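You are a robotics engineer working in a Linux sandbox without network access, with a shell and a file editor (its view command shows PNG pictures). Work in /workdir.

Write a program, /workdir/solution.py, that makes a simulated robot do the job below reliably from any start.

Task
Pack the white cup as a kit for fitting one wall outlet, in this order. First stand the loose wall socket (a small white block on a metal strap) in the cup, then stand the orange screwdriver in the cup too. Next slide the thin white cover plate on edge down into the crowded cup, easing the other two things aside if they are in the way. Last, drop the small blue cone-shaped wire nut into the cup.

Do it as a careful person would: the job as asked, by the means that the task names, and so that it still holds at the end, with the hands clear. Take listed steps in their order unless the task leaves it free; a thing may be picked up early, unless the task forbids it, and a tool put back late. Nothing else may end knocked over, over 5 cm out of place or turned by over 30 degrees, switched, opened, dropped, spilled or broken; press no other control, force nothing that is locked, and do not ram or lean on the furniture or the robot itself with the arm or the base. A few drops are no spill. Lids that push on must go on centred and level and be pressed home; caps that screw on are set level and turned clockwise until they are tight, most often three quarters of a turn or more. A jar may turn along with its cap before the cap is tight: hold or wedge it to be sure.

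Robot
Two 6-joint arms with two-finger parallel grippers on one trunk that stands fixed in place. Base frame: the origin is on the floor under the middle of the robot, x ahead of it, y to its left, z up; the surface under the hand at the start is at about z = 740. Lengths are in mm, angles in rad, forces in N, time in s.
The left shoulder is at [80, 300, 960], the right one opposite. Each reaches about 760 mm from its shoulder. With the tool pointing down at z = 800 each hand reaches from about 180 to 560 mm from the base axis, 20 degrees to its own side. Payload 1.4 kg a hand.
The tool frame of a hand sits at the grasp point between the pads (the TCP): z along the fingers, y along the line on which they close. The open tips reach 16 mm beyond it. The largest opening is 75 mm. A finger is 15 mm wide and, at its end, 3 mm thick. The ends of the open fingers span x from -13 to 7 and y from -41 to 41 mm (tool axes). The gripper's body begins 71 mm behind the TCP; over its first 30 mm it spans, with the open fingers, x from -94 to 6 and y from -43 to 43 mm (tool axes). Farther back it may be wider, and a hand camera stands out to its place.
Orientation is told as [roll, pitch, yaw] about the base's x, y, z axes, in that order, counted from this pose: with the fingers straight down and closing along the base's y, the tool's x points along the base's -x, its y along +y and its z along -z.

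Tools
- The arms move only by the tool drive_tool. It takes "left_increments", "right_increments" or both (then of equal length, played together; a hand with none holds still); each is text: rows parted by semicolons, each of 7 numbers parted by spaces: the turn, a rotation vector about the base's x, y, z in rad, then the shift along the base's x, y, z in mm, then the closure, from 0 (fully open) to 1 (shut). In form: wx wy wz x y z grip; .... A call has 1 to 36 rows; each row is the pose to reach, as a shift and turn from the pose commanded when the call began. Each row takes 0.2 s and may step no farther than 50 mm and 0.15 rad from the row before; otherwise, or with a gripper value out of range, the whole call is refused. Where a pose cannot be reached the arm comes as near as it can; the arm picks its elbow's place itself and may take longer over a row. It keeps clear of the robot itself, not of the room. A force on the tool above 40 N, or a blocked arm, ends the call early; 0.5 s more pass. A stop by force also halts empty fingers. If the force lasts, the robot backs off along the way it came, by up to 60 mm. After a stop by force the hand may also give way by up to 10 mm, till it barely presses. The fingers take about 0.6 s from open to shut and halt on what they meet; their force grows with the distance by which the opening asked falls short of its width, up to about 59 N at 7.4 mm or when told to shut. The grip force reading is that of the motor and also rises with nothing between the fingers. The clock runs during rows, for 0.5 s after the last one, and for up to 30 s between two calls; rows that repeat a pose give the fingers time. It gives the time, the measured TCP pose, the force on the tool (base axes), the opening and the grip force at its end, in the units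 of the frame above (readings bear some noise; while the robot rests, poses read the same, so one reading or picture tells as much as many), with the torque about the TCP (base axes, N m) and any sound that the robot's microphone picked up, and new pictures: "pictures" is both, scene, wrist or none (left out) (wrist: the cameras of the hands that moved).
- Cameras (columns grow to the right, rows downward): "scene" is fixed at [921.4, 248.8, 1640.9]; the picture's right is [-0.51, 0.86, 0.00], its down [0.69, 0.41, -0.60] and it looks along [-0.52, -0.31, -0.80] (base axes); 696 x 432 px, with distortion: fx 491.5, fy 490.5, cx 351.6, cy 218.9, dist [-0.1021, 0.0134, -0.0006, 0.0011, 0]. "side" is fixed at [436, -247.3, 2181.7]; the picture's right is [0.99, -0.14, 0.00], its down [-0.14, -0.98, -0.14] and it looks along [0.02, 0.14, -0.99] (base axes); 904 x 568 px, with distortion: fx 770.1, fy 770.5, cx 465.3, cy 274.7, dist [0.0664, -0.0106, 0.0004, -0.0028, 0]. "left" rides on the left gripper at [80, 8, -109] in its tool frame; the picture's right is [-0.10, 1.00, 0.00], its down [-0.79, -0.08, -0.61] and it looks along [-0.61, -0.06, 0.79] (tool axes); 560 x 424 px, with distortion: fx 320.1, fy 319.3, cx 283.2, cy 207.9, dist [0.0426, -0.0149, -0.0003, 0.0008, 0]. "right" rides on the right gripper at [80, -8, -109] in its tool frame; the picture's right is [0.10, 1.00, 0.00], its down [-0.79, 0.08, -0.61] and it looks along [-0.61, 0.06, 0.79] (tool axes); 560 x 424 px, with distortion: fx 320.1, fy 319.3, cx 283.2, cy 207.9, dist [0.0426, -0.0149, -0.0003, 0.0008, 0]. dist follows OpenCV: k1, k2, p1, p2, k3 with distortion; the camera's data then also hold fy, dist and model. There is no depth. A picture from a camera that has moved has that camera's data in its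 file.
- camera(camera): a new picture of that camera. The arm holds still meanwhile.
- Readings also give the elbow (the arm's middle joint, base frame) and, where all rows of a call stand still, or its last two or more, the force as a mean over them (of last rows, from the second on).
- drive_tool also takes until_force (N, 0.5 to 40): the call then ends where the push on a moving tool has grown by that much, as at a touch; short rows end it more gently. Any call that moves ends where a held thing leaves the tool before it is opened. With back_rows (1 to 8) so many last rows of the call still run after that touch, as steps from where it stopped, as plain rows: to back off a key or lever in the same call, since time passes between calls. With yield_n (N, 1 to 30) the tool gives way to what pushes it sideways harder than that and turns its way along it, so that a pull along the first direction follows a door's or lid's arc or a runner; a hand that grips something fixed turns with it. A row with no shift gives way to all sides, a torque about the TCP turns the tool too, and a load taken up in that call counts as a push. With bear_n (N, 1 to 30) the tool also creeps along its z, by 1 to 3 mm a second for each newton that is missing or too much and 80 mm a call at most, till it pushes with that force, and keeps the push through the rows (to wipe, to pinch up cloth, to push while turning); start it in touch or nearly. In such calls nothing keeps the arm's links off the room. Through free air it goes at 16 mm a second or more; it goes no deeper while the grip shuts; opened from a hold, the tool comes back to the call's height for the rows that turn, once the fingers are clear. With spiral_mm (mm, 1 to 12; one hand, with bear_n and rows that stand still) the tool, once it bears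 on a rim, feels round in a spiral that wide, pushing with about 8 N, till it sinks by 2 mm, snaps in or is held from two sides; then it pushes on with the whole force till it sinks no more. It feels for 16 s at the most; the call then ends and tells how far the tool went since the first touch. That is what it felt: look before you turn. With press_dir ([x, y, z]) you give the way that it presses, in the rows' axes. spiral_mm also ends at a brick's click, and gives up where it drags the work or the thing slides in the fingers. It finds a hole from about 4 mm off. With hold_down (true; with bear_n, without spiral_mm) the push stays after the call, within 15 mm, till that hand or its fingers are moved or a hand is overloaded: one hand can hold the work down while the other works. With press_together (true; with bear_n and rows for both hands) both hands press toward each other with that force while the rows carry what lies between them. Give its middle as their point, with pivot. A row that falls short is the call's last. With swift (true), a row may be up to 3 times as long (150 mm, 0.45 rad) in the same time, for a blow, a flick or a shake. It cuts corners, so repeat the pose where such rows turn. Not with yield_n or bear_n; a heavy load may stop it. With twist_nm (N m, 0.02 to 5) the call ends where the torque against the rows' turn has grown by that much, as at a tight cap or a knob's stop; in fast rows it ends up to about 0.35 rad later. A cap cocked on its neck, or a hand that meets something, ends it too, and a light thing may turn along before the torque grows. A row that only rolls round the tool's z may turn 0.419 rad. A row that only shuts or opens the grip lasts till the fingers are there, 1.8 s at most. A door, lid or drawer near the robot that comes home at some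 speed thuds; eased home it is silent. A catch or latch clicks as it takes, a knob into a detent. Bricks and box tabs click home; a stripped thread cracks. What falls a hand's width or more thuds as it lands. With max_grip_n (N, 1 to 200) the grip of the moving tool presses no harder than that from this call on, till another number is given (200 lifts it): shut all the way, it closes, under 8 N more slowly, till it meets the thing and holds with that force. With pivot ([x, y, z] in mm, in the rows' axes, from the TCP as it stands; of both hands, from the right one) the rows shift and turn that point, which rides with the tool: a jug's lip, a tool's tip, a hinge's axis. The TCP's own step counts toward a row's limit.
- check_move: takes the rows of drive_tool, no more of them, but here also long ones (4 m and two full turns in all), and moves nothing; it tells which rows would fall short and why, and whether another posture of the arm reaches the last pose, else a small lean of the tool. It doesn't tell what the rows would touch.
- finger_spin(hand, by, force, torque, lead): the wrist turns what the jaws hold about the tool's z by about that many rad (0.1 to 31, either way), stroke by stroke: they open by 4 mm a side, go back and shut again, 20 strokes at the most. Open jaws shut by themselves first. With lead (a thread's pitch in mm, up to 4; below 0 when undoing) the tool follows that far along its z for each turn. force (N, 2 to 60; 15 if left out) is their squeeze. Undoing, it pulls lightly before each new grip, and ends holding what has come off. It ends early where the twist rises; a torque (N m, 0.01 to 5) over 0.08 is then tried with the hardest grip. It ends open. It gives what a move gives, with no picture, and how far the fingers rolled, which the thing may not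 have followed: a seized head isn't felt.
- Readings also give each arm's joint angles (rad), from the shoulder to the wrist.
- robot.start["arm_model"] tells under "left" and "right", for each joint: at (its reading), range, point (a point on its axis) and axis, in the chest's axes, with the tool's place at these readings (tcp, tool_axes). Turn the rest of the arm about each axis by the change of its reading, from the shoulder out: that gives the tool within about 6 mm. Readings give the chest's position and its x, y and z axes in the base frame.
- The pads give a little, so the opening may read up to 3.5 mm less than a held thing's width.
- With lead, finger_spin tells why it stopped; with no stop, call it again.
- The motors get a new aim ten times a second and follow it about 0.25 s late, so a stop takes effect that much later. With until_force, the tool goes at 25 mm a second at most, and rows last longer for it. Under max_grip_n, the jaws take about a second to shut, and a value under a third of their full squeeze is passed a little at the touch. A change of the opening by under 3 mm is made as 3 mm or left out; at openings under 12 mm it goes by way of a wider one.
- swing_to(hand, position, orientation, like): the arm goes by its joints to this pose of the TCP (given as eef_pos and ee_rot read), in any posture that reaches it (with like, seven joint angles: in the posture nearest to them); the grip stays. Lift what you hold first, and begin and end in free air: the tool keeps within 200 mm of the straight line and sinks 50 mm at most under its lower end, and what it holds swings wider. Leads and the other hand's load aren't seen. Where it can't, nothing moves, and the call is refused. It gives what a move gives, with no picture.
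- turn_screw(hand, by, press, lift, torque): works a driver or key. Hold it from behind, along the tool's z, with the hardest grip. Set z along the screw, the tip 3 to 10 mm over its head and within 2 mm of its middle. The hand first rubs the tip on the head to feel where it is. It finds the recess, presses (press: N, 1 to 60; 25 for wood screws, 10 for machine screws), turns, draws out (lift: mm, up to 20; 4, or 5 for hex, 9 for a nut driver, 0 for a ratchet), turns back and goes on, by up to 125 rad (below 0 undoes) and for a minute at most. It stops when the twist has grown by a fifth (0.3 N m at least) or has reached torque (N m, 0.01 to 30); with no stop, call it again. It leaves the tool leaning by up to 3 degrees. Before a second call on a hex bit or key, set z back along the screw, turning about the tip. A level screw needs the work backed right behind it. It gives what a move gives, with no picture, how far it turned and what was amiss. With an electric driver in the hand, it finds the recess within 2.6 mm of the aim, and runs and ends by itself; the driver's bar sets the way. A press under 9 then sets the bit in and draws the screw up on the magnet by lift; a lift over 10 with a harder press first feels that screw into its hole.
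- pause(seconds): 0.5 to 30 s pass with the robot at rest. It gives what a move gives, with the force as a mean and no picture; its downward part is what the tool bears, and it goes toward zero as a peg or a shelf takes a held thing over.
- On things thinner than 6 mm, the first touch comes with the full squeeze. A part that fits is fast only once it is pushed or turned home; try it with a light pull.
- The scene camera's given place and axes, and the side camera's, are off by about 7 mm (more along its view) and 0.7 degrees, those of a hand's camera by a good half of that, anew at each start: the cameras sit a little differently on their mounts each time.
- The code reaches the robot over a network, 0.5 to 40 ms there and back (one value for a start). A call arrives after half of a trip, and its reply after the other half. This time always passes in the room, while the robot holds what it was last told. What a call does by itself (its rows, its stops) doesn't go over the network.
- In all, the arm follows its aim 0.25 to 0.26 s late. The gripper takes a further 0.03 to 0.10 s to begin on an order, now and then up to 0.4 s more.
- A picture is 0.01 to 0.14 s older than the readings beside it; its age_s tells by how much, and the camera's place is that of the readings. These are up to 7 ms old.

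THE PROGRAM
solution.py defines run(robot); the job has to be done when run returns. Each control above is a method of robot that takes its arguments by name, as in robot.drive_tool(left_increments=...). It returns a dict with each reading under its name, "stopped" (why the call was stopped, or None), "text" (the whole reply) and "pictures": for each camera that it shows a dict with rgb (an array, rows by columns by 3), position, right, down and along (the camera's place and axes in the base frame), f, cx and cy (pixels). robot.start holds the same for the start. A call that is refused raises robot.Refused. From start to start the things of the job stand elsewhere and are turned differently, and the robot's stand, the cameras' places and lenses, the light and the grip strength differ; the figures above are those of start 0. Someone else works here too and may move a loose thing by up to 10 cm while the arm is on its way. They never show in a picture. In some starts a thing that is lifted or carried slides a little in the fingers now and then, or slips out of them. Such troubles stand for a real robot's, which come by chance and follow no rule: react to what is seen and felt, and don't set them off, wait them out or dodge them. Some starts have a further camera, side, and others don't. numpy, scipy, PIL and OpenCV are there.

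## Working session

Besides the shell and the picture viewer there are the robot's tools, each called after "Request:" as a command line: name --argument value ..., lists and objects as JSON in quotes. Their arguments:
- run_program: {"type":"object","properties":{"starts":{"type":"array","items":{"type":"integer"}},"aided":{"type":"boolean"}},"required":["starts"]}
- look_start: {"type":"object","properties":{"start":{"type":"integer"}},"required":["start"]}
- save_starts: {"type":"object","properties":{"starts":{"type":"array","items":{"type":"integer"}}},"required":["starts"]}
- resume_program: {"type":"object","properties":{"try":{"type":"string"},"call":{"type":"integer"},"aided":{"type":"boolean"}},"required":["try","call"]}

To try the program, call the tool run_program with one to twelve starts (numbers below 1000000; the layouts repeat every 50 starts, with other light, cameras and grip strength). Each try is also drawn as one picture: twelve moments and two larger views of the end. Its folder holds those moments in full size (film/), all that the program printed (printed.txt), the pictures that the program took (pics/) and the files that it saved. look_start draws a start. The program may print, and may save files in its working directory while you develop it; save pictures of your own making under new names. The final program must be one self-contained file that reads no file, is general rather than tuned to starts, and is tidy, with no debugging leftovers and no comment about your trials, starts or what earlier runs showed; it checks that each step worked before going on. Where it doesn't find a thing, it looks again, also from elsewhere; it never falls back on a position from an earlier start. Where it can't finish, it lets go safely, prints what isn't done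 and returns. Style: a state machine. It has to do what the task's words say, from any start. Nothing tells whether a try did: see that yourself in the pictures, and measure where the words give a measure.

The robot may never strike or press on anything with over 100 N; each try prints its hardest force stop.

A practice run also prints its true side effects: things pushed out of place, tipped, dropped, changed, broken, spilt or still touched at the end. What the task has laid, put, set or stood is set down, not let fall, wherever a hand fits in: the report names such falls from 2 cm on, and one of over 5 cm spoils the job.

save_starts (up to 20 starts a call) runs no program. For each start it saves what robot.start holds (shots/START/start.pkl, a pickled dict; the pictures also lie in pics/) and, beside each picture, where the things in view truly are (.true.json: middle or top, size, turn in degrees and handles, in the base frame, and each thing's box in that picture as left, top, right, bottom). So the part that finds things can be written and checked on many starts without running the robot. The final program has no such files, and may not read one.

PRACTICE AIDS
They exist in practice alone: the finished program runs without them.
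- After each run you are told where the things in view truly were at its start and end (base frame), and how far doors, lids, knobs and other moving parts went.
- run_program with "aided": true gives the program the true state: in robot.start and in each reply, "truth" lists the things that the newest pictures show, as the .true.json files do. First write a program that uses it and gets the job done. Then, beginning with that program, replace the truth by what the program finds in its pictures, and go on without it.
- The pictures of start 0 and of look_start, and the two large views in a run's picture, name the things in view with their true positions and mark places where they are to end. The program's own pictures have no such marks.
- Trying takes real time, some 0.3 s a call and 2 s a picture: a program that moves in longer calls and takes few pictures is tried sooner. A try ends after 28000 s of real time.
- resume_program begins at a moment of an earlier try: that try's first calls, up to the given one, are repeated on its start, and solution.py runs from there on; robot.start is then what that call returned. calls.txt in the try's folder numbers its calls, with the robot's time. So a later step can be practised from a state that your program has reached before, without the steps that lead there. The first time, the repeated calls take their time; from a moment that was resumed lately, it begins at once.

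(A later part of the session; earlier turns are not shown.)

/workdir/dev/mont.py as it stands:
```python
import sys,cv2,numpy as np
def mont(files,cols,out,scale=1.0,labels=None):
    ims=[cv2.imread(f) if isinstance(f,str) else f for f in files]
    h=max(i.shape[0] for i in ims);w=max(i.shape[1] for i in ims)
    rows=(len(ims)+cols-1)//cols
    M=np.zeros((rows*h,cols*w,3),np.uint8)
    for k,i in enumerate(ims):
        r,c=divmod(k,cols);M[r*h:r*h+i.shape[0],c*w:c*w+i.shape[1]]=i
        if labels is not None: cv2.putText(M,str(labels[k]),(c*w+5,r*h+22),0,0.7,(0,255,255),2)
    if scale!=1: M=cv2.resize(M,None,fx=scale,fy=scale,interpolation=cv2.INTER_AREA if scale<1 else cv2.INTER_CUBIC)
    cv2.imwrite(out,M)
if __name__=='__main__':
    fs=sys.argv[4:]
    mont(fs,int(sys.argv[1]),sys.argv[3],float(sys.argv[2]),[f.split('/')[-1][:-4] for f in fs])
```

View /workdir/dev/m1.png

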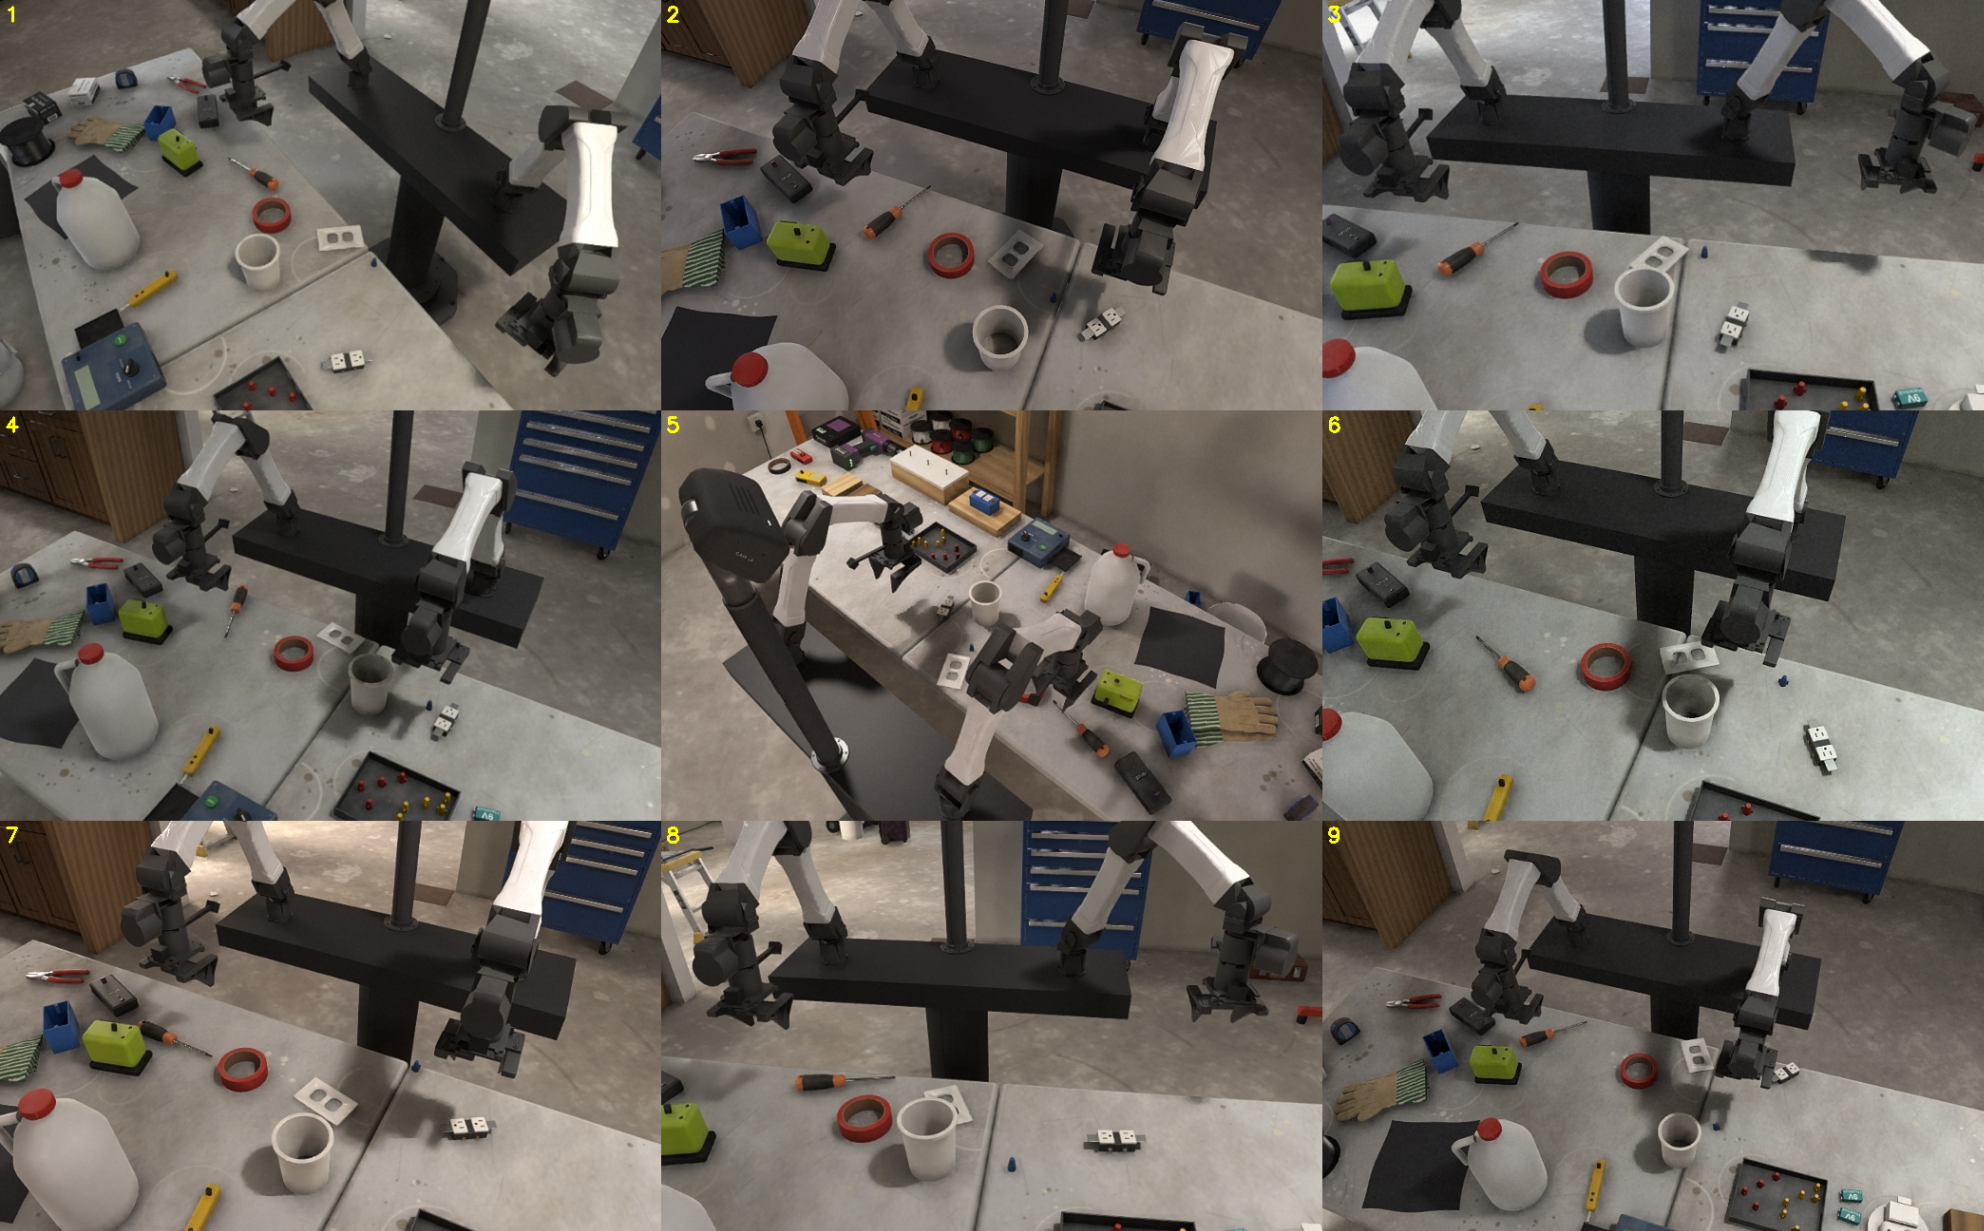

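View /workdir/dev/m2.png

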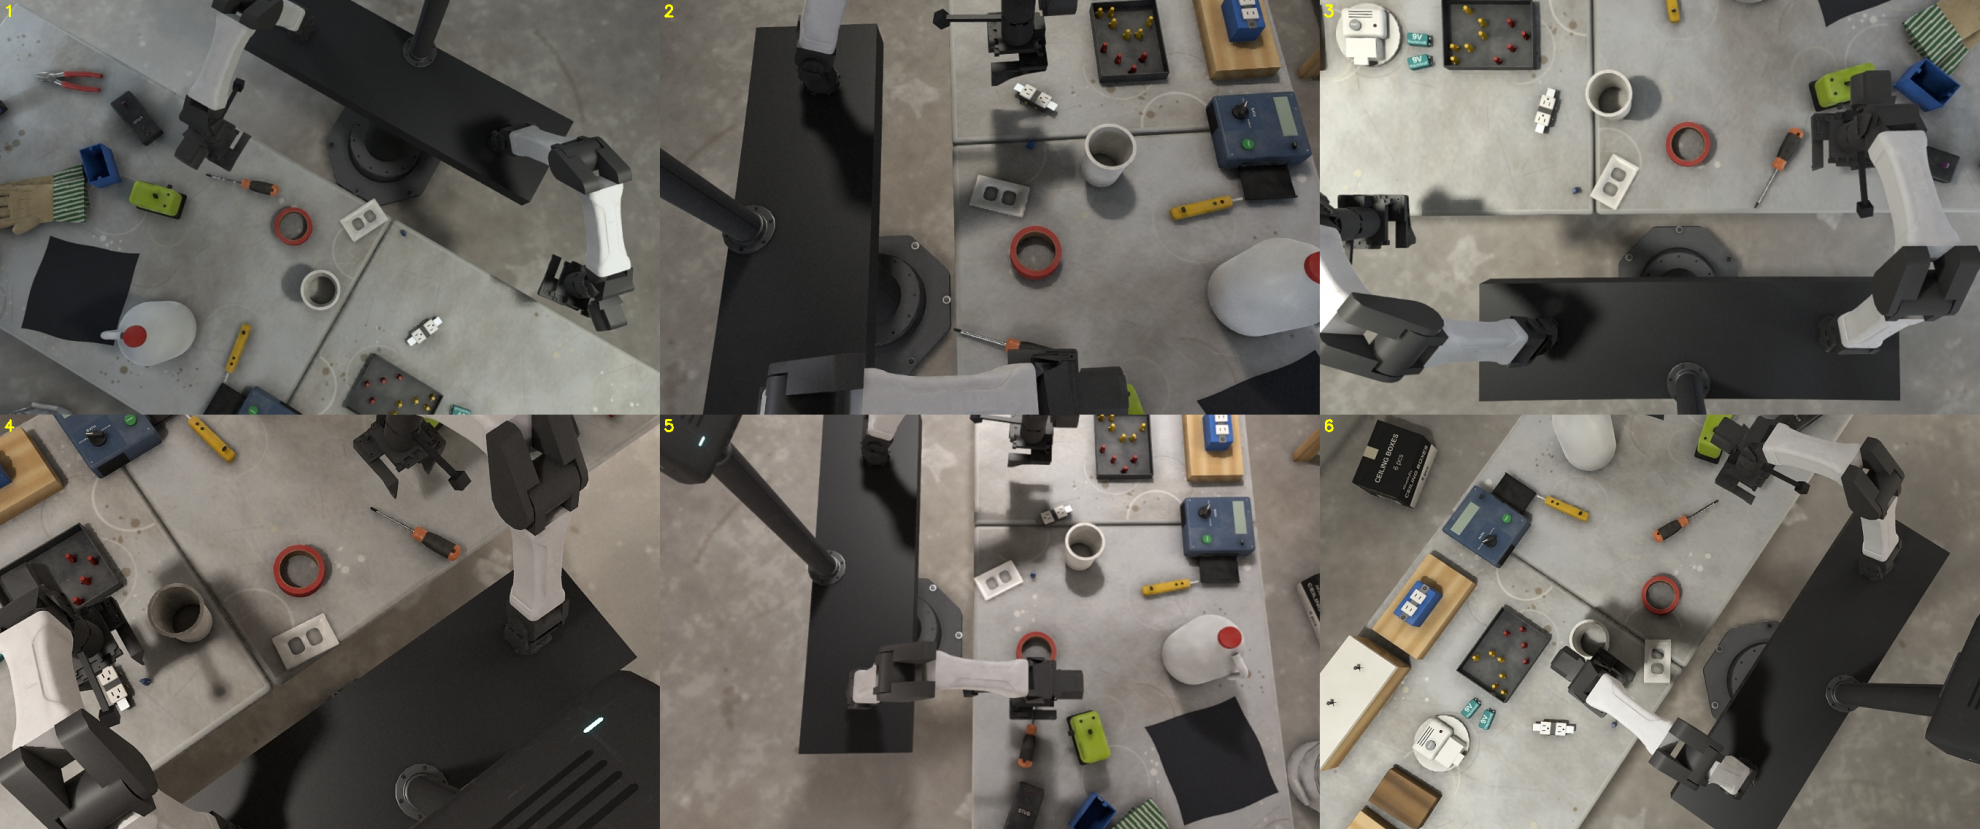

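```bash
cd /workdir; python3 - <<'E'
import pickle,numpy as np
np.set_printoptions(precision=2,suppress=True,linewidth=200)
from scipy.spatial.transform import Rotation as Ro
# bring arm models of all starts to a common reference posture
for side in ('left','right'):
  for s in (0,1,13,7):
    st=pickle.load(open(f'shots/{s}/start.pkl','rb'))
    m=st['arm_model'][side]
    q=np.array([0,0,0,np.pi/2,0,np.pi/2,0]);P=np.array(m['point']);A=np.array(m['axis']);t=np.array(m['tcp']);R=np.array(m['tool_axes']).T
    for i in range(7):
        if i==2: continue
        r=Ro.from_rotvec(A[i]/np.linalg.norm(A[i])*(q[i]-m['at'][i])).as_matrix()
        P[i+1:]=(P[i+1:]-P[i])@r.T+P[i];A[i+1:]=A[i+1:]@r.T;t=r@(t-P[i])+P[i];R=r@R
    print(side,s,P.tolist().__repr__()[:0],P.ravel(),t,R.ravel())
    print('   ',A.ravel())
    print('    tcp read',st[side+'_eef_pos'],np.array(m['tcp'])+st['chest position'],st[side+'_ee_rot'],np.array(m['tool_axes']).ravel())
print(sorted({(pickle.load(open(f'shots/{s}/start.pkl','rb'))['pictures']['left']['f']) for s in range(40)}))
for s in range(0,40,4):
    st=pickle.load(open(f'shots/{s}/start.pkl','rb'))
    print(s,[(c,p['f'],p['cx'],p['cy'],p['dist'][0],p['rgb'].shape[:2]) for c,p in st['pictures'].items()])
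E
python3 -c "
import sys;sys.path.insert(0,'dev')
from mont import *
S=[2,4,9,11,12,22]
mont([f'shots/{s}/pics/000_left.png' for s in S],3,'dev/m1.png',1.15,S)
"
```

```text
left 0  [ 60.   300.   -40.9   80.   300.02   0.    80.   300.02   0.    79.97 300.02 264.04 325.03 300.   324.   399.02 300.04 363.43 434.33 300.05 323.94] [565.35 300.01 279.99] [ 0. -0.  1. -0.  1.  0. -1. -0.  0.]
    [ 0.  0. -1. -0.  1.  0.  0.  0.  0. -0.  1. -0. -0.  1. -0. -0. -0.  1. -1. -0. -0.]
    tcp read [396.6, 301.5, 885.2] [396.7 301.6 885.5] [-0.002, 0.0, 0.0] [-1.  0.  0.  0.  1. -0. -0. -0. -1.]
left 1  [ 60.   300.   -40.9   80.02 299.95   0.    80.02 299.95   0.    80.05 299.97 264.01 325.06 299.96 323.98 399.04 299.99 363.43 434.37 300.02 323.9 ] [565.39 299.98 279.9 ] [-0.  0.  1. -0.  1. -0. -1. -0. -0.]
    [ 0.  0. -1.  0.  1.  0.  0.  0.  0.  0.  1. -0.  0.  1. -0.  0.  0.  1. -1.  0.  0.]
    tcp read [276.7, 578.0, 888.6] [276.5 577.8 888.5] [0.016, 0.0, 0.002] [-1.   -0.    0.   -0.    1.    0.02 -0.    0.02 -1.  ]
left 13  [ 60.   300.   -40.9   79.95 299.96   0.    79.95 299.96   0.    79.95 299.93 264.04 324.96 300.   324.06 399.03 300.01 363.55 434.26 300.05 324.11] [565.29 300.   280.17] [ 0. -0.  1.  0.  1.  0. -1. -0.  0.]
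    [ 0.  0. -1. -0.  1.  0.  0.  0.  0. -0.  1. -0. -0.  1. -0. -0. -0.  1. -1. -0. -0.]
    tcp read [188.7, 627.6, 883.0] [188.7 627.7 883. ] [0.007, 0.007, 0.003] [-1.   -0.    0.01 -0.    1.    0.01 -0.01  0.01 -1.  ]
left 7  [ 60.   300.   -40.9   80.   299.97   0.    80.   299.97   0.    80.04 300.01 264.04 324.98 299.97 323.98 399.02 300.01 363.52 434.29 299.96 324.  ] [565.34 300.02 280.03] [ 0. -0.  1.  0.  1.  0. -1.  0. -0.]
    [ 0.  0. -1.  0.  1.  0.  0.  0.  0.  0.  1. -0.  0.  1. -0. -0.  0.  1. -1. -0.  0.]
    tcp read [397.3, 298.8, 893.9] [397.3 298.8 894.4] [-0.01, -0.003, -0.005] [-1.    0.   -0.    0.    1.   -0.01  0.   -0.01 -1.  ]
right 0  [  60.   -300.    -40.9    80.   -300.02    0.     80.   -300.02    0.     80.03 -300.02  263.99  325.   -299.96  324.    398.99 -299.98  363.47  434.31 -300.02  324.02] [ 565.32 -300.05  279.97] [ 0.  0.  1.  0.  1.  0. -1.  0. -0.]
    [ 0.  0.  1.  0.  1.  0.  0.  0.  0.  0.  1.  0.  0.  1.  0.  0. -0. -1.  1.  0. -0.]
    tcp read [393.2, -299.2, 884.1] [ 393.4 -299.1  884.3] [-0.007, 0.015, 0.009] [-1.   -0.01  0.02 -0.01  1.   -0.01 -0.02 -0.01 -1.  ]
right 1  [  60.   -300.    -40.9    80.   -299.98    0.     80.   -299.98    0.     80.   -299.93  263.95  325.04 -299.96  324.02  399.   -300.01  363.49  434.34 -300.03  324.02] [ 565.38 -300.03  279.93] [-0.  0.  1.  0.  1. -0. -1.  0. -0.]
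    [ 0.  0.  1.  0.  1.  0.  0.  0.  0.  0.  1. -0.  0.  1.  0. -0.  0. -1.  1. -0. -0.]
    tcp read [396.5, -299.9, 884.4] [ 396.5 -300.1  884.3] [-0.007, 0.002, 0.009] [-1.   -0.01  0.   -0.01  1.   -0.01 -0.   -0.01 -1.  ]
right 13  [  60.   -300.    -40.9    80.   -299.99    0.     80.   -299.99    0.     79.96 -299.94  263.99  325.02 -299.98  324.04  399.05 -299.96  363.49  434.32 -300.02  323.98] [ 565.38 -299.94  280.05] [ 0. -0.  1. -0.  1.  0. -1. -0.  0.]
    [ 0.  0.  1. -0.  1.  0.  0.  0.  0. -0.  1.  0. -0.  1.  0. -0. -0. -1.  1.  0.  0.]
    tcp read [397.9, -303.2, 884.6] [ 397.8 -303.3  884.6] [-0.007, -0.003, 0.0] [-1.   -0.   -0.   -0.    1.   -0.01  0.   -0.01 -1.  ]
right 7  [  60.   -300.    -40.9    80.   -299.93    0.     80.   -299.93    0.     79.99 -300.    263.95  324.97 -299.96  323.97  399.01 -300.02  363.48  434.28 -300.06  324.03] [ 565.27 -300.08  279.98] [-0.  0.  1. -0.  1. -0. -1.  0. -0.]
    [ 0.  0.  1.  0.  1.  0.  0.  0.  0.  0.  1.  0.  0.  1.  0. -0.  0. -1.  1. -0. -0.]
    tcp read [396.2, -302.4, 884.6] [ 395.9 -302.6  884.7] [-0.007, 0.004, 0.002] [-1.   -0.    0.   -0.    1.   -0.01 -0.   -0.01 -1.  ]
[320.1]
0 [('scene', 491.5, 351.6, 218.9, np.float64(-0.1021), (432, 696)), ('right', 320.1, 283.2, 207.9, np.float64(0.0426), (424, 560)), ('left', 320.1, 283.2, 207.9, np.float64(0.0426), (424, 560)), ('side', 770.1, 465.3, 274.7, np.float64(0.0664), (568, 904))]
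4 [('scene', 539.1, 351.6, 218.9, np.float64(-0.1021), (432, 696)), ('right', 320.1, 283.2, 207.9, np.float64(0.0426), (424, 560)), ('left', 320.1, 283.2, 207.9, np.float64(0.0426), (424, 560)), ('side', 770.1, 465.3, 274.7, np.float64(0.0664), (568, 904))]
8 [('scene', 539.1, 351.6, 218.9, np.float64(-0.1021), (432, 696)), ('right', 320.1, 283.2, 207.9, np.float64(0.0426), (424, 560)), ('left', 320.1, 283.2, 207.9, np.float64(0.0426), (424, 560)), ('side', 770.1, 465.3, 274.7, np.float64(0.0664), (568, 904))]
12 [('scene', 539.1, 351.6, 218.9, np.float64(-0.1021), (432, 696)), ('right', 320.1, 283.2, 207.9, np.float64(0.0426), (424, 560)), ('left', 320.1, 283.2, 207.9, np.float64(0.0426), (424, 560)), ('side', 588.7, 465.3, 274.7, np.float64(0.0664), (568, 904))]
16 [('scene', 539.1, 351.6, 218.9, np.float64(-0.1021), (432, 696)), ('right', 320.1, 283.2, 207.9, np.float64(0.0426), (424, 560)), ('left', 320.1, 283.2, 207.9, np.float64(0.0426), (424, 560)), ('side', 729.0, 465.3, 274.7, np.float64(0.0664), (568, 904))]
20 [('scene', 510.1, 351.6, 218.9, np.float64(-0.1021), (432, 696)), ('right', 320.1, 283.2, 207.9, np.float64(0.0426), (424, 560)), ('left', 320.1, 283.2, 207.9, np.float64(0.0426), (424, 560)), ('side', 764.5, 465.3, 274.7, np.float64(0.0664), (568, 904))]
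24 [('scene', 539.1, 351.6, 218.9, np.float64(-0.1021), (432, 696)), ('right', 320.1, 283.2, 207.9, np.float64(0.0426), (424, 560)), ('left', 320.1, 283.2, 207.9, np.float64(0.0426), (424, 560)), ('side', 770.1, 465.3, 274.7, np.float64(0.0664), (568, 904))]
28 [('scene', 476.7, 351.6, 218.9, np.float64(-0.1021), (432, 696)), ('right', 320.1, 283.2, 207.9, np.float64(0.0426), (424, 560)), ('left', 320.1, 283.2, 207.9, np.float64(0.0426), (424, 560)), ('side', 701.0, 465.3, 274.7, np.float64(0.0664), (568, 904))]
32 [('scene', 539.1, 351.6, 218.9, np.float64(-0.1021), (432, 696)), ('right', 320.1, 283.2, 207.9, np.float64(0.0426), (424, 560)), ('left', 320.1, 283.2, 207.9, np.float64(0.0426), (424, 560)), ('side', 770.1, 465.3, 274.7, np.float64(0.0664), (568, 904))]
36 [('scene', 481.4, 351.6, 218.9, np.float64(-0.1021), (432, 696)), ('right', 320.1, 283.2, 207.9, np.float64(0.0426), (424, 560)), ('left', 320.1, 283.2, 207.9, np.float64(0.0426), (424, 560)), ('side', 770.1, 465.3, 274.7, np.float64(0.0664), (568, 904))]
```

View /workdir/dev/m1.png

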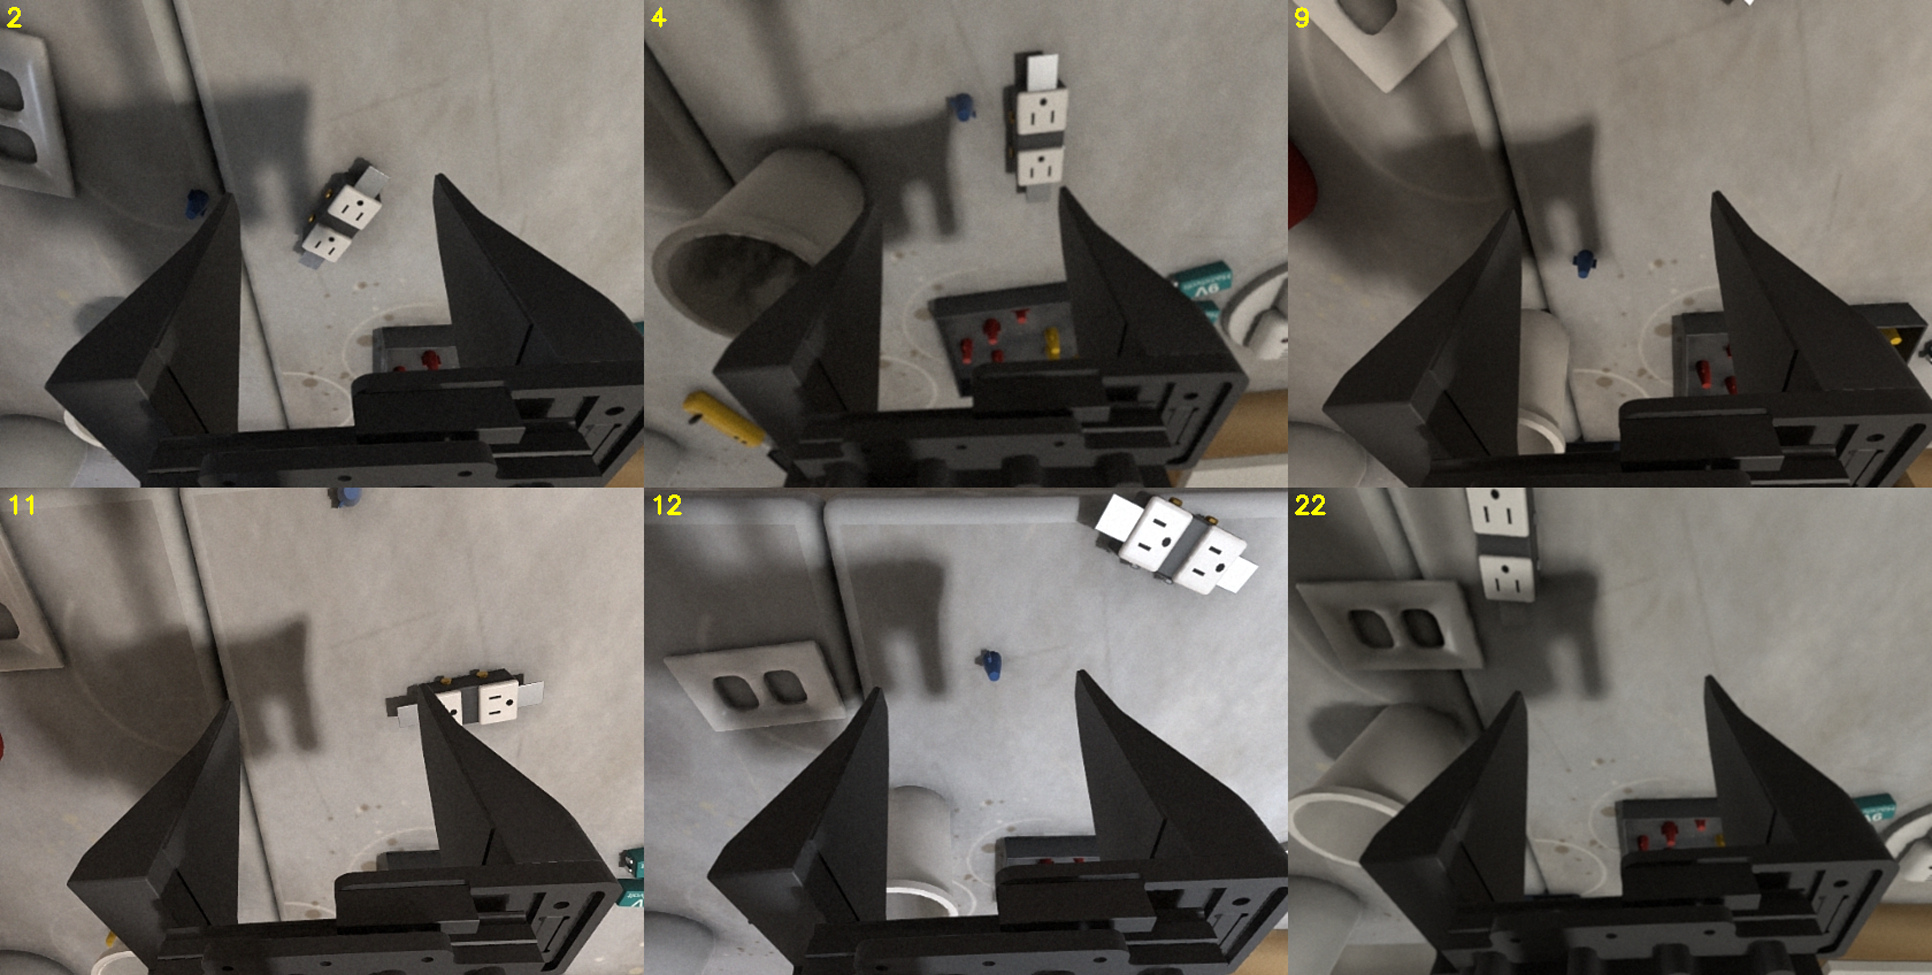

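```bash
cd /workdir; cat > dev/lib.py <<'E'
import numpy as np, pickle, cv2
from scipy.spatial.transform import Rotation as Ro
np.set_printoptions(precision=1,suppress=True,linewidth=200)
R0=np.diag([-1.,1,-1])
def rv(v): return Ro.from_rotvec(np.array(v,float)).as_matrix()
def vr(R): return Ro.from_matrix(R).as_rotvec()
def Rx(a): return rv([a,0,0])
def Ry(a): return rv([0,a,0])
def Rz(a): return rv([0,0,a])
def rpy2R(e): return Ro.from_euler('xyz',e).as_matrix()@R0
def R2rpy(R): return Ro.from_matrix(R@R0).as_euler('xyz')
def unit(v): v=np.array(v,float); return v/np.linalg.norm(v)
SG={'left':1,'right':-1}
LIM=np.array([[-2.58309,3.01942],[-1.53589,2.05949],[0.03491,3.05433],[-1.53589,1.53589],[0.03491,3.10669],[-2.05949,2.05949]])
def fk(side,q):
    s=SG[side]
    P=np.array([[60,300*s,919],[80,300*s,960],[80,300*s,1224],[325,300*s,1284],[399,300*s,1284],[434.3,300*s,1284],[565.3,300*s,1240]],float)
    A=np.array([[0,0,-s],[0,1,0],[0,1,0],[0,1,0],[0,0,-s],[-s,0,0]],float)
    R=np.array([[0,0,1],[0,1,0],[-1,0,0]],float)
    d=np.array(q)-[0,0,np.pi/2,0,np.pi/2,0]
    for i in range(6):
        r=rv(A[i]*d[i]);P[i+1:]=(P[i+1:]-P[i])@r.T+P[i];A[i+1:]=A[i+1:]@r.T;R=r@R
    return P[-1],R,P,A
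L1,L2,A2=264.,np.hypot(245,60),np.arctan2(60,245)
def ik(side,p,R):
    """returns q, margin (rad to nearest limit; negative if unreachable)"""
    s=SG[side]
    P=np.array(p)-166.3*R[:,2]-44*R[:,0]
    a=np.arctan2(P[1]-300*s,P[0]-60)
    Rl=Rz(-a)@R; z=Rl[:,2]
    pit=np.arctan2(-z[2],z[0]); yaw=np.arcsin(np.clip(z[1],-1,1))
    r=np.hypot(P[0]-60,P[1]-300*s)-20-74*np.cos(pit); h=P[2]-960+74*np.sin(pit)
    D=np.hypot(r,h)
    c=(D*D-L1*L1-L2*L2)/(2*L1*L2)
    if abs(c)>1: return None,-1-(abs(c)-1)
    e=np.arccos(c)
    el=np.arctan2(h,r)+np.arctan2(L2*np.sin(e),L1+L2*np.cos(e))
    q2=np.pi/2-el; q3=e+A2
    q4=pit-q2-(q3-np.pi/2)
    q4=(q4+np.pi)%(2*np.pi)-np.pi
    M=(Ry(pit)@Rz(yaw)@np.array([[0,0,1],[0,1,0],[-1,0,0.]])).T@Rl
    roll=np.arctan2(M[1,0],M[0,0])
    q=np.array([-s*a,q2,q3,q4,np.pi/2-s*yaw,-s*roll])
    return q,min(np.min(np.minimum(q-LIM[:,0],LIM[:,1]-q)),e)
def q6(r,side): return np.delete(np.array(r[side+'_joint angles']),2)
def pose(r,side): return np.array(r[side+'_eef_pos'],float),rpy2R(r[side+'_ee_rot'])
def toolR(yaw,tilt=0,lean=0):
    """yaw about vertical; tilt>0 points the fingers outward (camera goes down)"""
    return Rz(yaw)@Ry(-tilt)@Rx(lean)@R0
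CAMP={'left':np.array([80,8,-109.]),'right':np.array([80,-8,-109.])}
class Cam:
    def __init__(s,d):
        s.p=np.array(d['position'],float);R=np.array([d['right'],d['down'],d['along']],float).T
        u,_,v=np.linalg.svd(R);s.R=u@v
        s.K=np.array([[d['f'],0,d['cx']],[0,d.get('fy',d['f']),d['cy']],[0,0,1]]);s.dist=np.array(d.get('dist',np.zeros(5)),float);s.rgb=d.get('rgb')
    def proj(s,X):
        X=(np.array(X,float).reshape(-1,3)-s.p)@s.R
        return cv2.projectPoints(X,np.zeros(3),np.zeros(3),s.K,s.dist)[0].reshape(-1,2)
    def ray(s,uv):
        n=cv2.undistortPoints(np.array(uv,float).reshape(-1,1,2),s.K,s.dist).reshape(-1,2)
        return np.c_[n,np.ones(len(n))]@s.R.T
    def onz(s,uv,z):
        d=s.ray(uv);return s.p+d*((z-s.p[2])/d[:,2:3])
class Bot:
    def __init__(s,robot):
        s.rb=robot;s.r=robot.start;s.log=[]
        s.cmd={h:pose(s.r,h) for h in SG};s.grip={h:max(0,1-s.r[h+'_opening']/75) if s.r[h+'_opening']<73 else 0. for h in SG}
        s.truth={};s.note(s.r,'start')
    def note(s,r,tag):
        s.r=r;s.log.append((tag,r))
        for t in r.get('truth') or []:
            if t['name']=='wire nut' and t['centre'][2]>753.5 and t['centre'][0]>590 and t['centre'][1]>300: continue
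            s.truth[t['name']]=t
        return r
    def pose(s,h): return pose(s.r,h)
    def rows(s,h,poses,grip=None,tag='',**kw):
        p0,R0_=s.cmd[h]
        if grip is not None: s.grip[h]=grip
        t=';'.join(' '.join('%.4f'%x for x in [*vr(R@R0_.T),*(p-p0),s.grip[h]]) for p,R in poses)
        r=s.rb.drive_tool(**{h+'_increments':t},**kw);s.note(r,tag)
        s.cmd[h]=poses[-1] if not r['stopped'] else pose(r,h)
        if r['stopped']: print('STOP',tag,r['stopped'])
        return r
    def line(s,h,p,R=None,step=40,astep=0.12,grip=None,hold=0,**kw):
        p0,Ra=s.cmd[h];R=Ra if R is None else R;p=np.array(p,float)
        w=vr(R@Ra.T);n=max(1,int(np.ceil(max(np.linalg.norm(p-p0)/step,np.linalg.norm(w)/astep))))
        P=[(p0+(p-p0)*k/n,rv(w*k/n)@Ra) for k in range(1,n+1)]+[(p,R)]*hold
        for i in range(0,len(P),36):
            r=s.rows(h,P[i:i+36],grip,**kw)
            if r['stopped']: break
        return r
    def joint(s,h,p,R,**kw):
        qa,_=ik(h,*s.cmd[h]);qb,m=ik(h,p,R)
        assert qb is not None and m>0,('unreach',p,m)
        for n in range(1,200):
            P=[s.cmd[h]]+[fk(h,qa+(qb-qa)*k/n)[:2] for k in range(1,n+1)]
            if all(np.linalg.norm(a[0]-b[0])<45 and np.linalg.norm(vr(a[1]@b[1].T))<0.14 for a,b in zip(P,P[1:])): break
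        P=P[1:]
        for i in range(0,len(P),36):
            r=s.rows(h,P[i:i+36],**kw)
            if r['stopped']: break
        return r
    def cam(s,c,tag=''):
        r=s.rb.camera(camera=c);s.log.append((tag,r));
        if r.get('left_eef_pos') is not None: s.note(r,tag);s.log.pop()
        return Cam(r['pictures'][c])
    def show(s,h,tag=''):
        p,R=s.pose(h);c,Rc=s.cmd[h]
        print(tag,h,'t',s.r['clock'],'pos',p,'err',p-c,'rot',np.degrees(vr(R@Rc.T)),'F',s.r[h+'_ft_force'],'open',s.r[h+'_opening'],s.r[h+'_finger_force'])
    def save(s): pickle.dump(s.log,open('log.pkl','wb'))
E
cat > solution.py <<'E'
import sys,os
sys.path.insert(0,'/workdir/dev')
print(os.getcwd(),os.listdir('.'),os.path.exists('/workdir/dev/lib.py'))
from lib import *
def run(robot):
    b=Bot(robot)
    print([m for m in dir(robot) if not m.startswith('_')])
    print(robot.start['truth'][:2])
    try:
        def view(h,tgt,yaw,tilt,dist,up,tag):
            R=toolR(np.radians(yaw),np.radians(tilt))
            ax=R@rv([0,np.radians(up),0])@unit([-0.61,-0.06*SG[h],0.79])
            p=np.array(tgt)-ax*dist-R@CAMP[h]
            q,m=ik(h,p,R)
            if m<0.03 or p[2]<790: print('skip',tag,p,m);return
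            r=b.joint(h,p,R,tag=tag,pictures='wrist');b.show(h,tag)
            return r
        T={k:np.array(v.get('centre',v.get('top'))) for k,v in b.truth.items()}
        r=view('left',T['unfitted wall receptacle'],0,0,220,5,'sock');print(r['text'])
        view('left',T['unfitted wall receptacle'],30,20,190,5,'sock')
        view('left',T['unfitted wall receptacle'],-50,20,190,5,'sock')
        view('left',T['unfitted wall receptacle'],0,-15,260,10,'sock')
        view('left',T['wire nut'],-20,10,190,0,'nut')
        view('left',T['outlet cover plate'],-40,0,230,8,'plate')
        view('left',T['outlet cover plate'],-40,15,230,8,'plate')
        view('left',T['wash cup']+[0,0,70],-25,20,290,10,'cup')
        view('left',T['wash cup']+[0,0,100],-25,40,220,10,'cup')
        view('left',T['wash cup']+[0,0,100],-25,25,220,10,'cup')
        b.joint('left',np.array([400,300,900.]),toolR(0))
        view('right',T['cross screwdriver'],0,0,260,12,'sd')
        view('right',T['cross screwdriver'],-30,0,240,12,'sd')
        view('right',T['cross screwdriver'],60,0,240,12,'sd')
        view('right',T['outlet cover plate'],30,-10,280,10,'plate')
        view('right',T['outlet cover plate'],3,0,210,10,'plate')
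        r=robot.camera(camera='scene');print(r['text'],r.keys())
    finally: b.save()
E
python3 - <<'E'
import sys;sys.path.insert(0,'/workdir/dev')
from lib import *
for side in SG:
    for i in range(5):
        q=np.random.uniform([-1,0,0.5,-1,0.5,-2],[1,1.5,2.5,1,2.5,2]);p,R,_,_=fk(side,q);print(np.abs(ik(side,p,R)[0]-q).max())
st=pickle.load(open('/workdir/shots/1/start.pkl','rb'))
print(fk('left',q6(st,'left'))[:2],pose(st,'left'))
E
```

```text
4.440892098500626e-16
4.440892098500626e-16
8.881784197001252e-16
4.440892098500626e-16
2.220446049250313e-16
1.3322676295501878e-15
6.661338147750939e-16
4.440892098500626e-16
8.881784197001252e-16
2.3314683517128287e-15
(array([279. , 575.3, 888. ]), array([[-1., -0.,  0.],
       [-0.,  1.,  0.],
       [-0.,  0., -1.]])) (array([276.7, 578. , 888.6]), array([[-1., -0., -0.],
       [-0.,  1.,  0.],
       [ 0.,  0., -1.]]))
```

Request:
run_program --starts '[0]' --aided true

```text
start 0: the program ran to its end; ended at 19 s after 11 calls; force stops 0; side effects: none; picture: runs/003_start0/film.png
truly, at the start (base frame, mm): unfitted wall receptacle middle [534.0, 245.0, 752.0], turned 89.0 degrees; wash cup top [685.0, -1.0, 744.0], turned -170.0 degrees; cross screwdriver middle [498.0, -368.0, 755.0], turned 60.0 degrees; outlet cover plate middle [466.0, -64.0, 743.0], turned -87.0 degrees; wire nut middle [539.0, 88.0, 752.0], turned -148.0 degrees; flagging tape middle [510.0, -208.0, 755.0], turned -90.0 degrees; pendulum lock middle [589.0, -390.0, 787.0], turned to -0.0 degrees (shut 0.0, open 44.0); laser level switch middle [624.0, -389.0, 841.0], turned to -0.0 degrees (shut 0.0, open 44.0); laser level middle [630.0, -400.0, 787.0], turned -75.0 degrees; stud finder middle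 [470.0, -580.0, 756.0], turned 70.0 degrees; wire nut middle [704.0, 374.0, 755.0], turned -97.0 degrees; stud finder switch middle [455.0, -620.0, 778.0], turned to -0.0 degrees (shut 0.0, open 44.0); wire nut middle [732.0, 342.0, 755.0], turned -87.0 degrees; wire nut middle [704.0, 469.0, 755.0], turned -180.0 degrees; wire nut middle [732.0, 438.0, 755.0], turned -175.0 degrees; electrical box middle [630.0, -580.0, 775.0], turned -40.0 degrees
truly, at the end (base frame, mm): unfitted wall receptacle middle [534.0, 245.0, 752.0], turned 89.0 degrees; wash cup top [685.0, -1.0, 744.0], turned -170.0 degrees; cross screwdriver middle [498.0, -368.0, 755.0], turned 60.0 degrees; outlet cover plate middle [466.0, -64.0, 743.0], turned -87.0 degrees; wire nut middle [539.0, 88.0, 752.0], turned -148.0 degrees; flagging tape middle [510.0, -208.0, 755.0], turned -90.0 degrees; brush cup middle [685.0, -1.0, 795.0], turned -170.0 degrees; wire nut middle [704.0, 374.0, 755.0], turned -97.0 degrees; pendulum lock middle [589.0, -390.0, 787.0], turned to -0.0 degrees (shut 0.0, open 44.0); wire nut middle [732.0, 342.0, 755.0], turned -87.0 degrees; voltage pen switch middle [809.0, -27.0, 767.0], turned to -0.0 degrees (shut 0.0, open 44.0); laser level switch middle [624.0, -389.0, 841.0], turned to -0.0 degrees (shut 0.0, open 44.0); wire nut middle [704.0, 469.0, 755.0], turned -180.0 degrees; laser level middle [630.0, -400.0, 787.0], turned -75.0 degrees; wire nut middle [732.0, 438.0, 755.0], turned -175.0 degrees; wire nut middle [760.0, 311.0, 755.0], turned -171.0 degrees
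truly, parts that move: pendulum lock turns from 0 (shut) to 44 (open) degrees: -0 at the start, -0 to -0 on the way, -0 at the end; laser level switch turns from 0 (shut) to 44 (open) degrees: -0 at the start, -0 to -0 on the way, -0 at the end; stud finder switch turns from 0 (shut) to 44 (open) degrees: -0 at the start, -0 to -0 on the way, -0 at the end; voltage pen switch turns from 0 (shut) to 44 (open) degrees: -0 at the start, -0 to -0 on the way, -0 at the end; print button slides from 0 (shut) to 3 (open) mm: -0 at the start, -0 to -0 on the way, -0 at the end
kdir/runs/003_start0 ['.link', 'solution.py', 'printed.txt', 'pics'] True
['Refused', 'start']
[{'name': 'unfitted wall receptacle', 'centre': [534.0, 245.0, 752.0], 'size': [33.0, 104.0, 25.0], 'yaw': 89.0, 'tilt': 0, 'foot_top_z': [740.0, 765.0]}, {'name': 'wash cup', 'top': [685.0, -1.0, 744.0], 'size': [55.0, 55.0], 'yaw': -170.0}]
sock left t 1.2 pos [496.7 250.3 831.9] err [1.3 0.1 4. ] rot [-0.2 -0.3 -0.2] F [-11.7, 2.0, -0.6] open 75.1 0.0
clock: 1.2
left_eef_pos: [496.7, 250.3, 831.9]
left_ee_rot: [-0.004, -0.005, -0.003]
left_ft_force: [-11.7, 2.0, -0.6]
left_moment: [0.01, -0.05, -0.05]
left_opening: 75.1
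left_finger_force: 0.0
left_joint angles: [0.103, 0.941, 0.0, 1.044, 1.152, 1.567, 0.099]
left_elbow: [291.9, 275.8, 1116.0]
right_eef_pos: [393.2, -299.1, 884.1]
right_ee_rot: [-0.007, 0.015, 0.011]
right_ft_force: [0.0, 0.3, 0.1]
right_moment: [-0.03, -0.01, 0.0]
right_opening: 75.1
right_finger_force: 0.1
right_joint angles: [0.007, 0.469, 0.0, 1.63, 1.058, 1.578, -0.003]
right_elbow: [199.1, -299.1, 1196.0]
left joints allow a turn about the tool's z of: [2.269, -1.92]
chest position: [0.1, 0.2, 960.1]
chest axes: [[1.0, 0.0, 0.0], [0.0, 1.0, 0.0], [0.0, 0.0, 1.0]]
sock left t 2.7 pos [497.5 228.5 788.1] err [-1.6 -0.3 -3.8] rot [ 0.   0.9 -0.1] F [9.1, -0.7, -1.2] open 75.1 0.1
sock left t 5.4 pos [511.7 275.9 795.3] err [-0.2 -0.7  3.4] rot [ 0.5 -0.3  0.2] F [0.6, -0.7, 0.9] open 75.1 0.1
skip sock [526.1 252.6 879.2] -1.4404105149586184
skip nut [500.2 105.7 786.3] 0.6740455533960998
skip plate [443.9 -37.9 833.5] -1.248987101156206
plate left t 7.7 pos [426.9 -24.  826.8] err [ 0.  -0.4  5.1] rot [-0.7 -0.  -0.5] F [3.2, -3.2, 0.3] open 75.1 0.1
skip cup [596.9  50.4 933.9] -1.4641988323650963
cup left t 9.2 pos [620.6  34.2 900.4] err [-1.5  0.1  5.1] rot [-0.1 -0.1  0. ] F [-12.8, 5.3, -2.6] open 75.1 0.1
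skip cup [636.4  27.4 912.2] -1.586448682225242
sd right t 12.7 pos [ 465.2 -375.6  884.2] err [-0.4  0.   4.3] rot [-0.1  0.  -0.2] F [-10.4, 1.5, -1.3] open 75.1 0.0
sd right t 14.0 pos [ 475.  -360.5  867.2] err [0.8 1.1 5.3] rot [ 0.1 -0.3  0.6] F [0.2, -0.4, 1.5] open 75.1 0.0
sd right t 16.9 pos [ 491.3 -393.7  860.7] err [-0.3 -1.9 -1.2] rot [-0.   0.2 -0.6] F [-1.3, -0.8, -0.8] open 75.1 0.1
skip plate [448.8 -84.1 888.1] -1.1350419013279083
plate right t 19.1 pos [450.3 -71.7 822.3] err [ 1.4 -2.2  2.7] rot [ 0.5 -0.5  0.1] F [-5.9, -3.5, 0.6] open 75.1 0.0
taken dict_keys(['stopped', 'text', 'taken', 'truth', 'pictures'])
```

```bash
cd /workdir; ls runs/003_start0 runs/003_start0/pics runs/003_start0/film; cat runs/003_start0/calls.txt | cut -c1-200 | head -5; python3 dev/mont.py 3 1.2 dev/m1.png $(ls runs/003_start0/pics/*.png | grep -v 000_ | head -9)
```

```text
runs/003_start0:
calls.txt
film
film.png
log.pkl
pics
printed.txt
solution.py

runs/003_start0/film:
00_0s.png
01_0s.png
02_5s.png
03_5s.png
04_12s.png
05_12s.png
06_17s.png
07_17s.png
08_19s.png
09_19s.png
10_19s.png
11_19s.png

runs/003_start0/pics:
000_left.json
000_left.png
000_right.json
000_right.png
000_scene.json
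000_scene.png
000_side.json
000_side.png
001_left.json
001_left.png
002_left.json
002_left.png
003_left.json
003_left.png
005_left.json
005_left.png
006_left.json
006_left.png
009_right.json
009_right.png
010_right.json
010_right.png
011_right.json
011_right.png
013_right.json
013_right.png
014_scene.json
014_scene.png
1 1.2 s drive_tool
2 2.7 s drive_tool
3 5.4 s drive_tool
4 7.7 s drive_tool
5 9.2 s drive_tool
```

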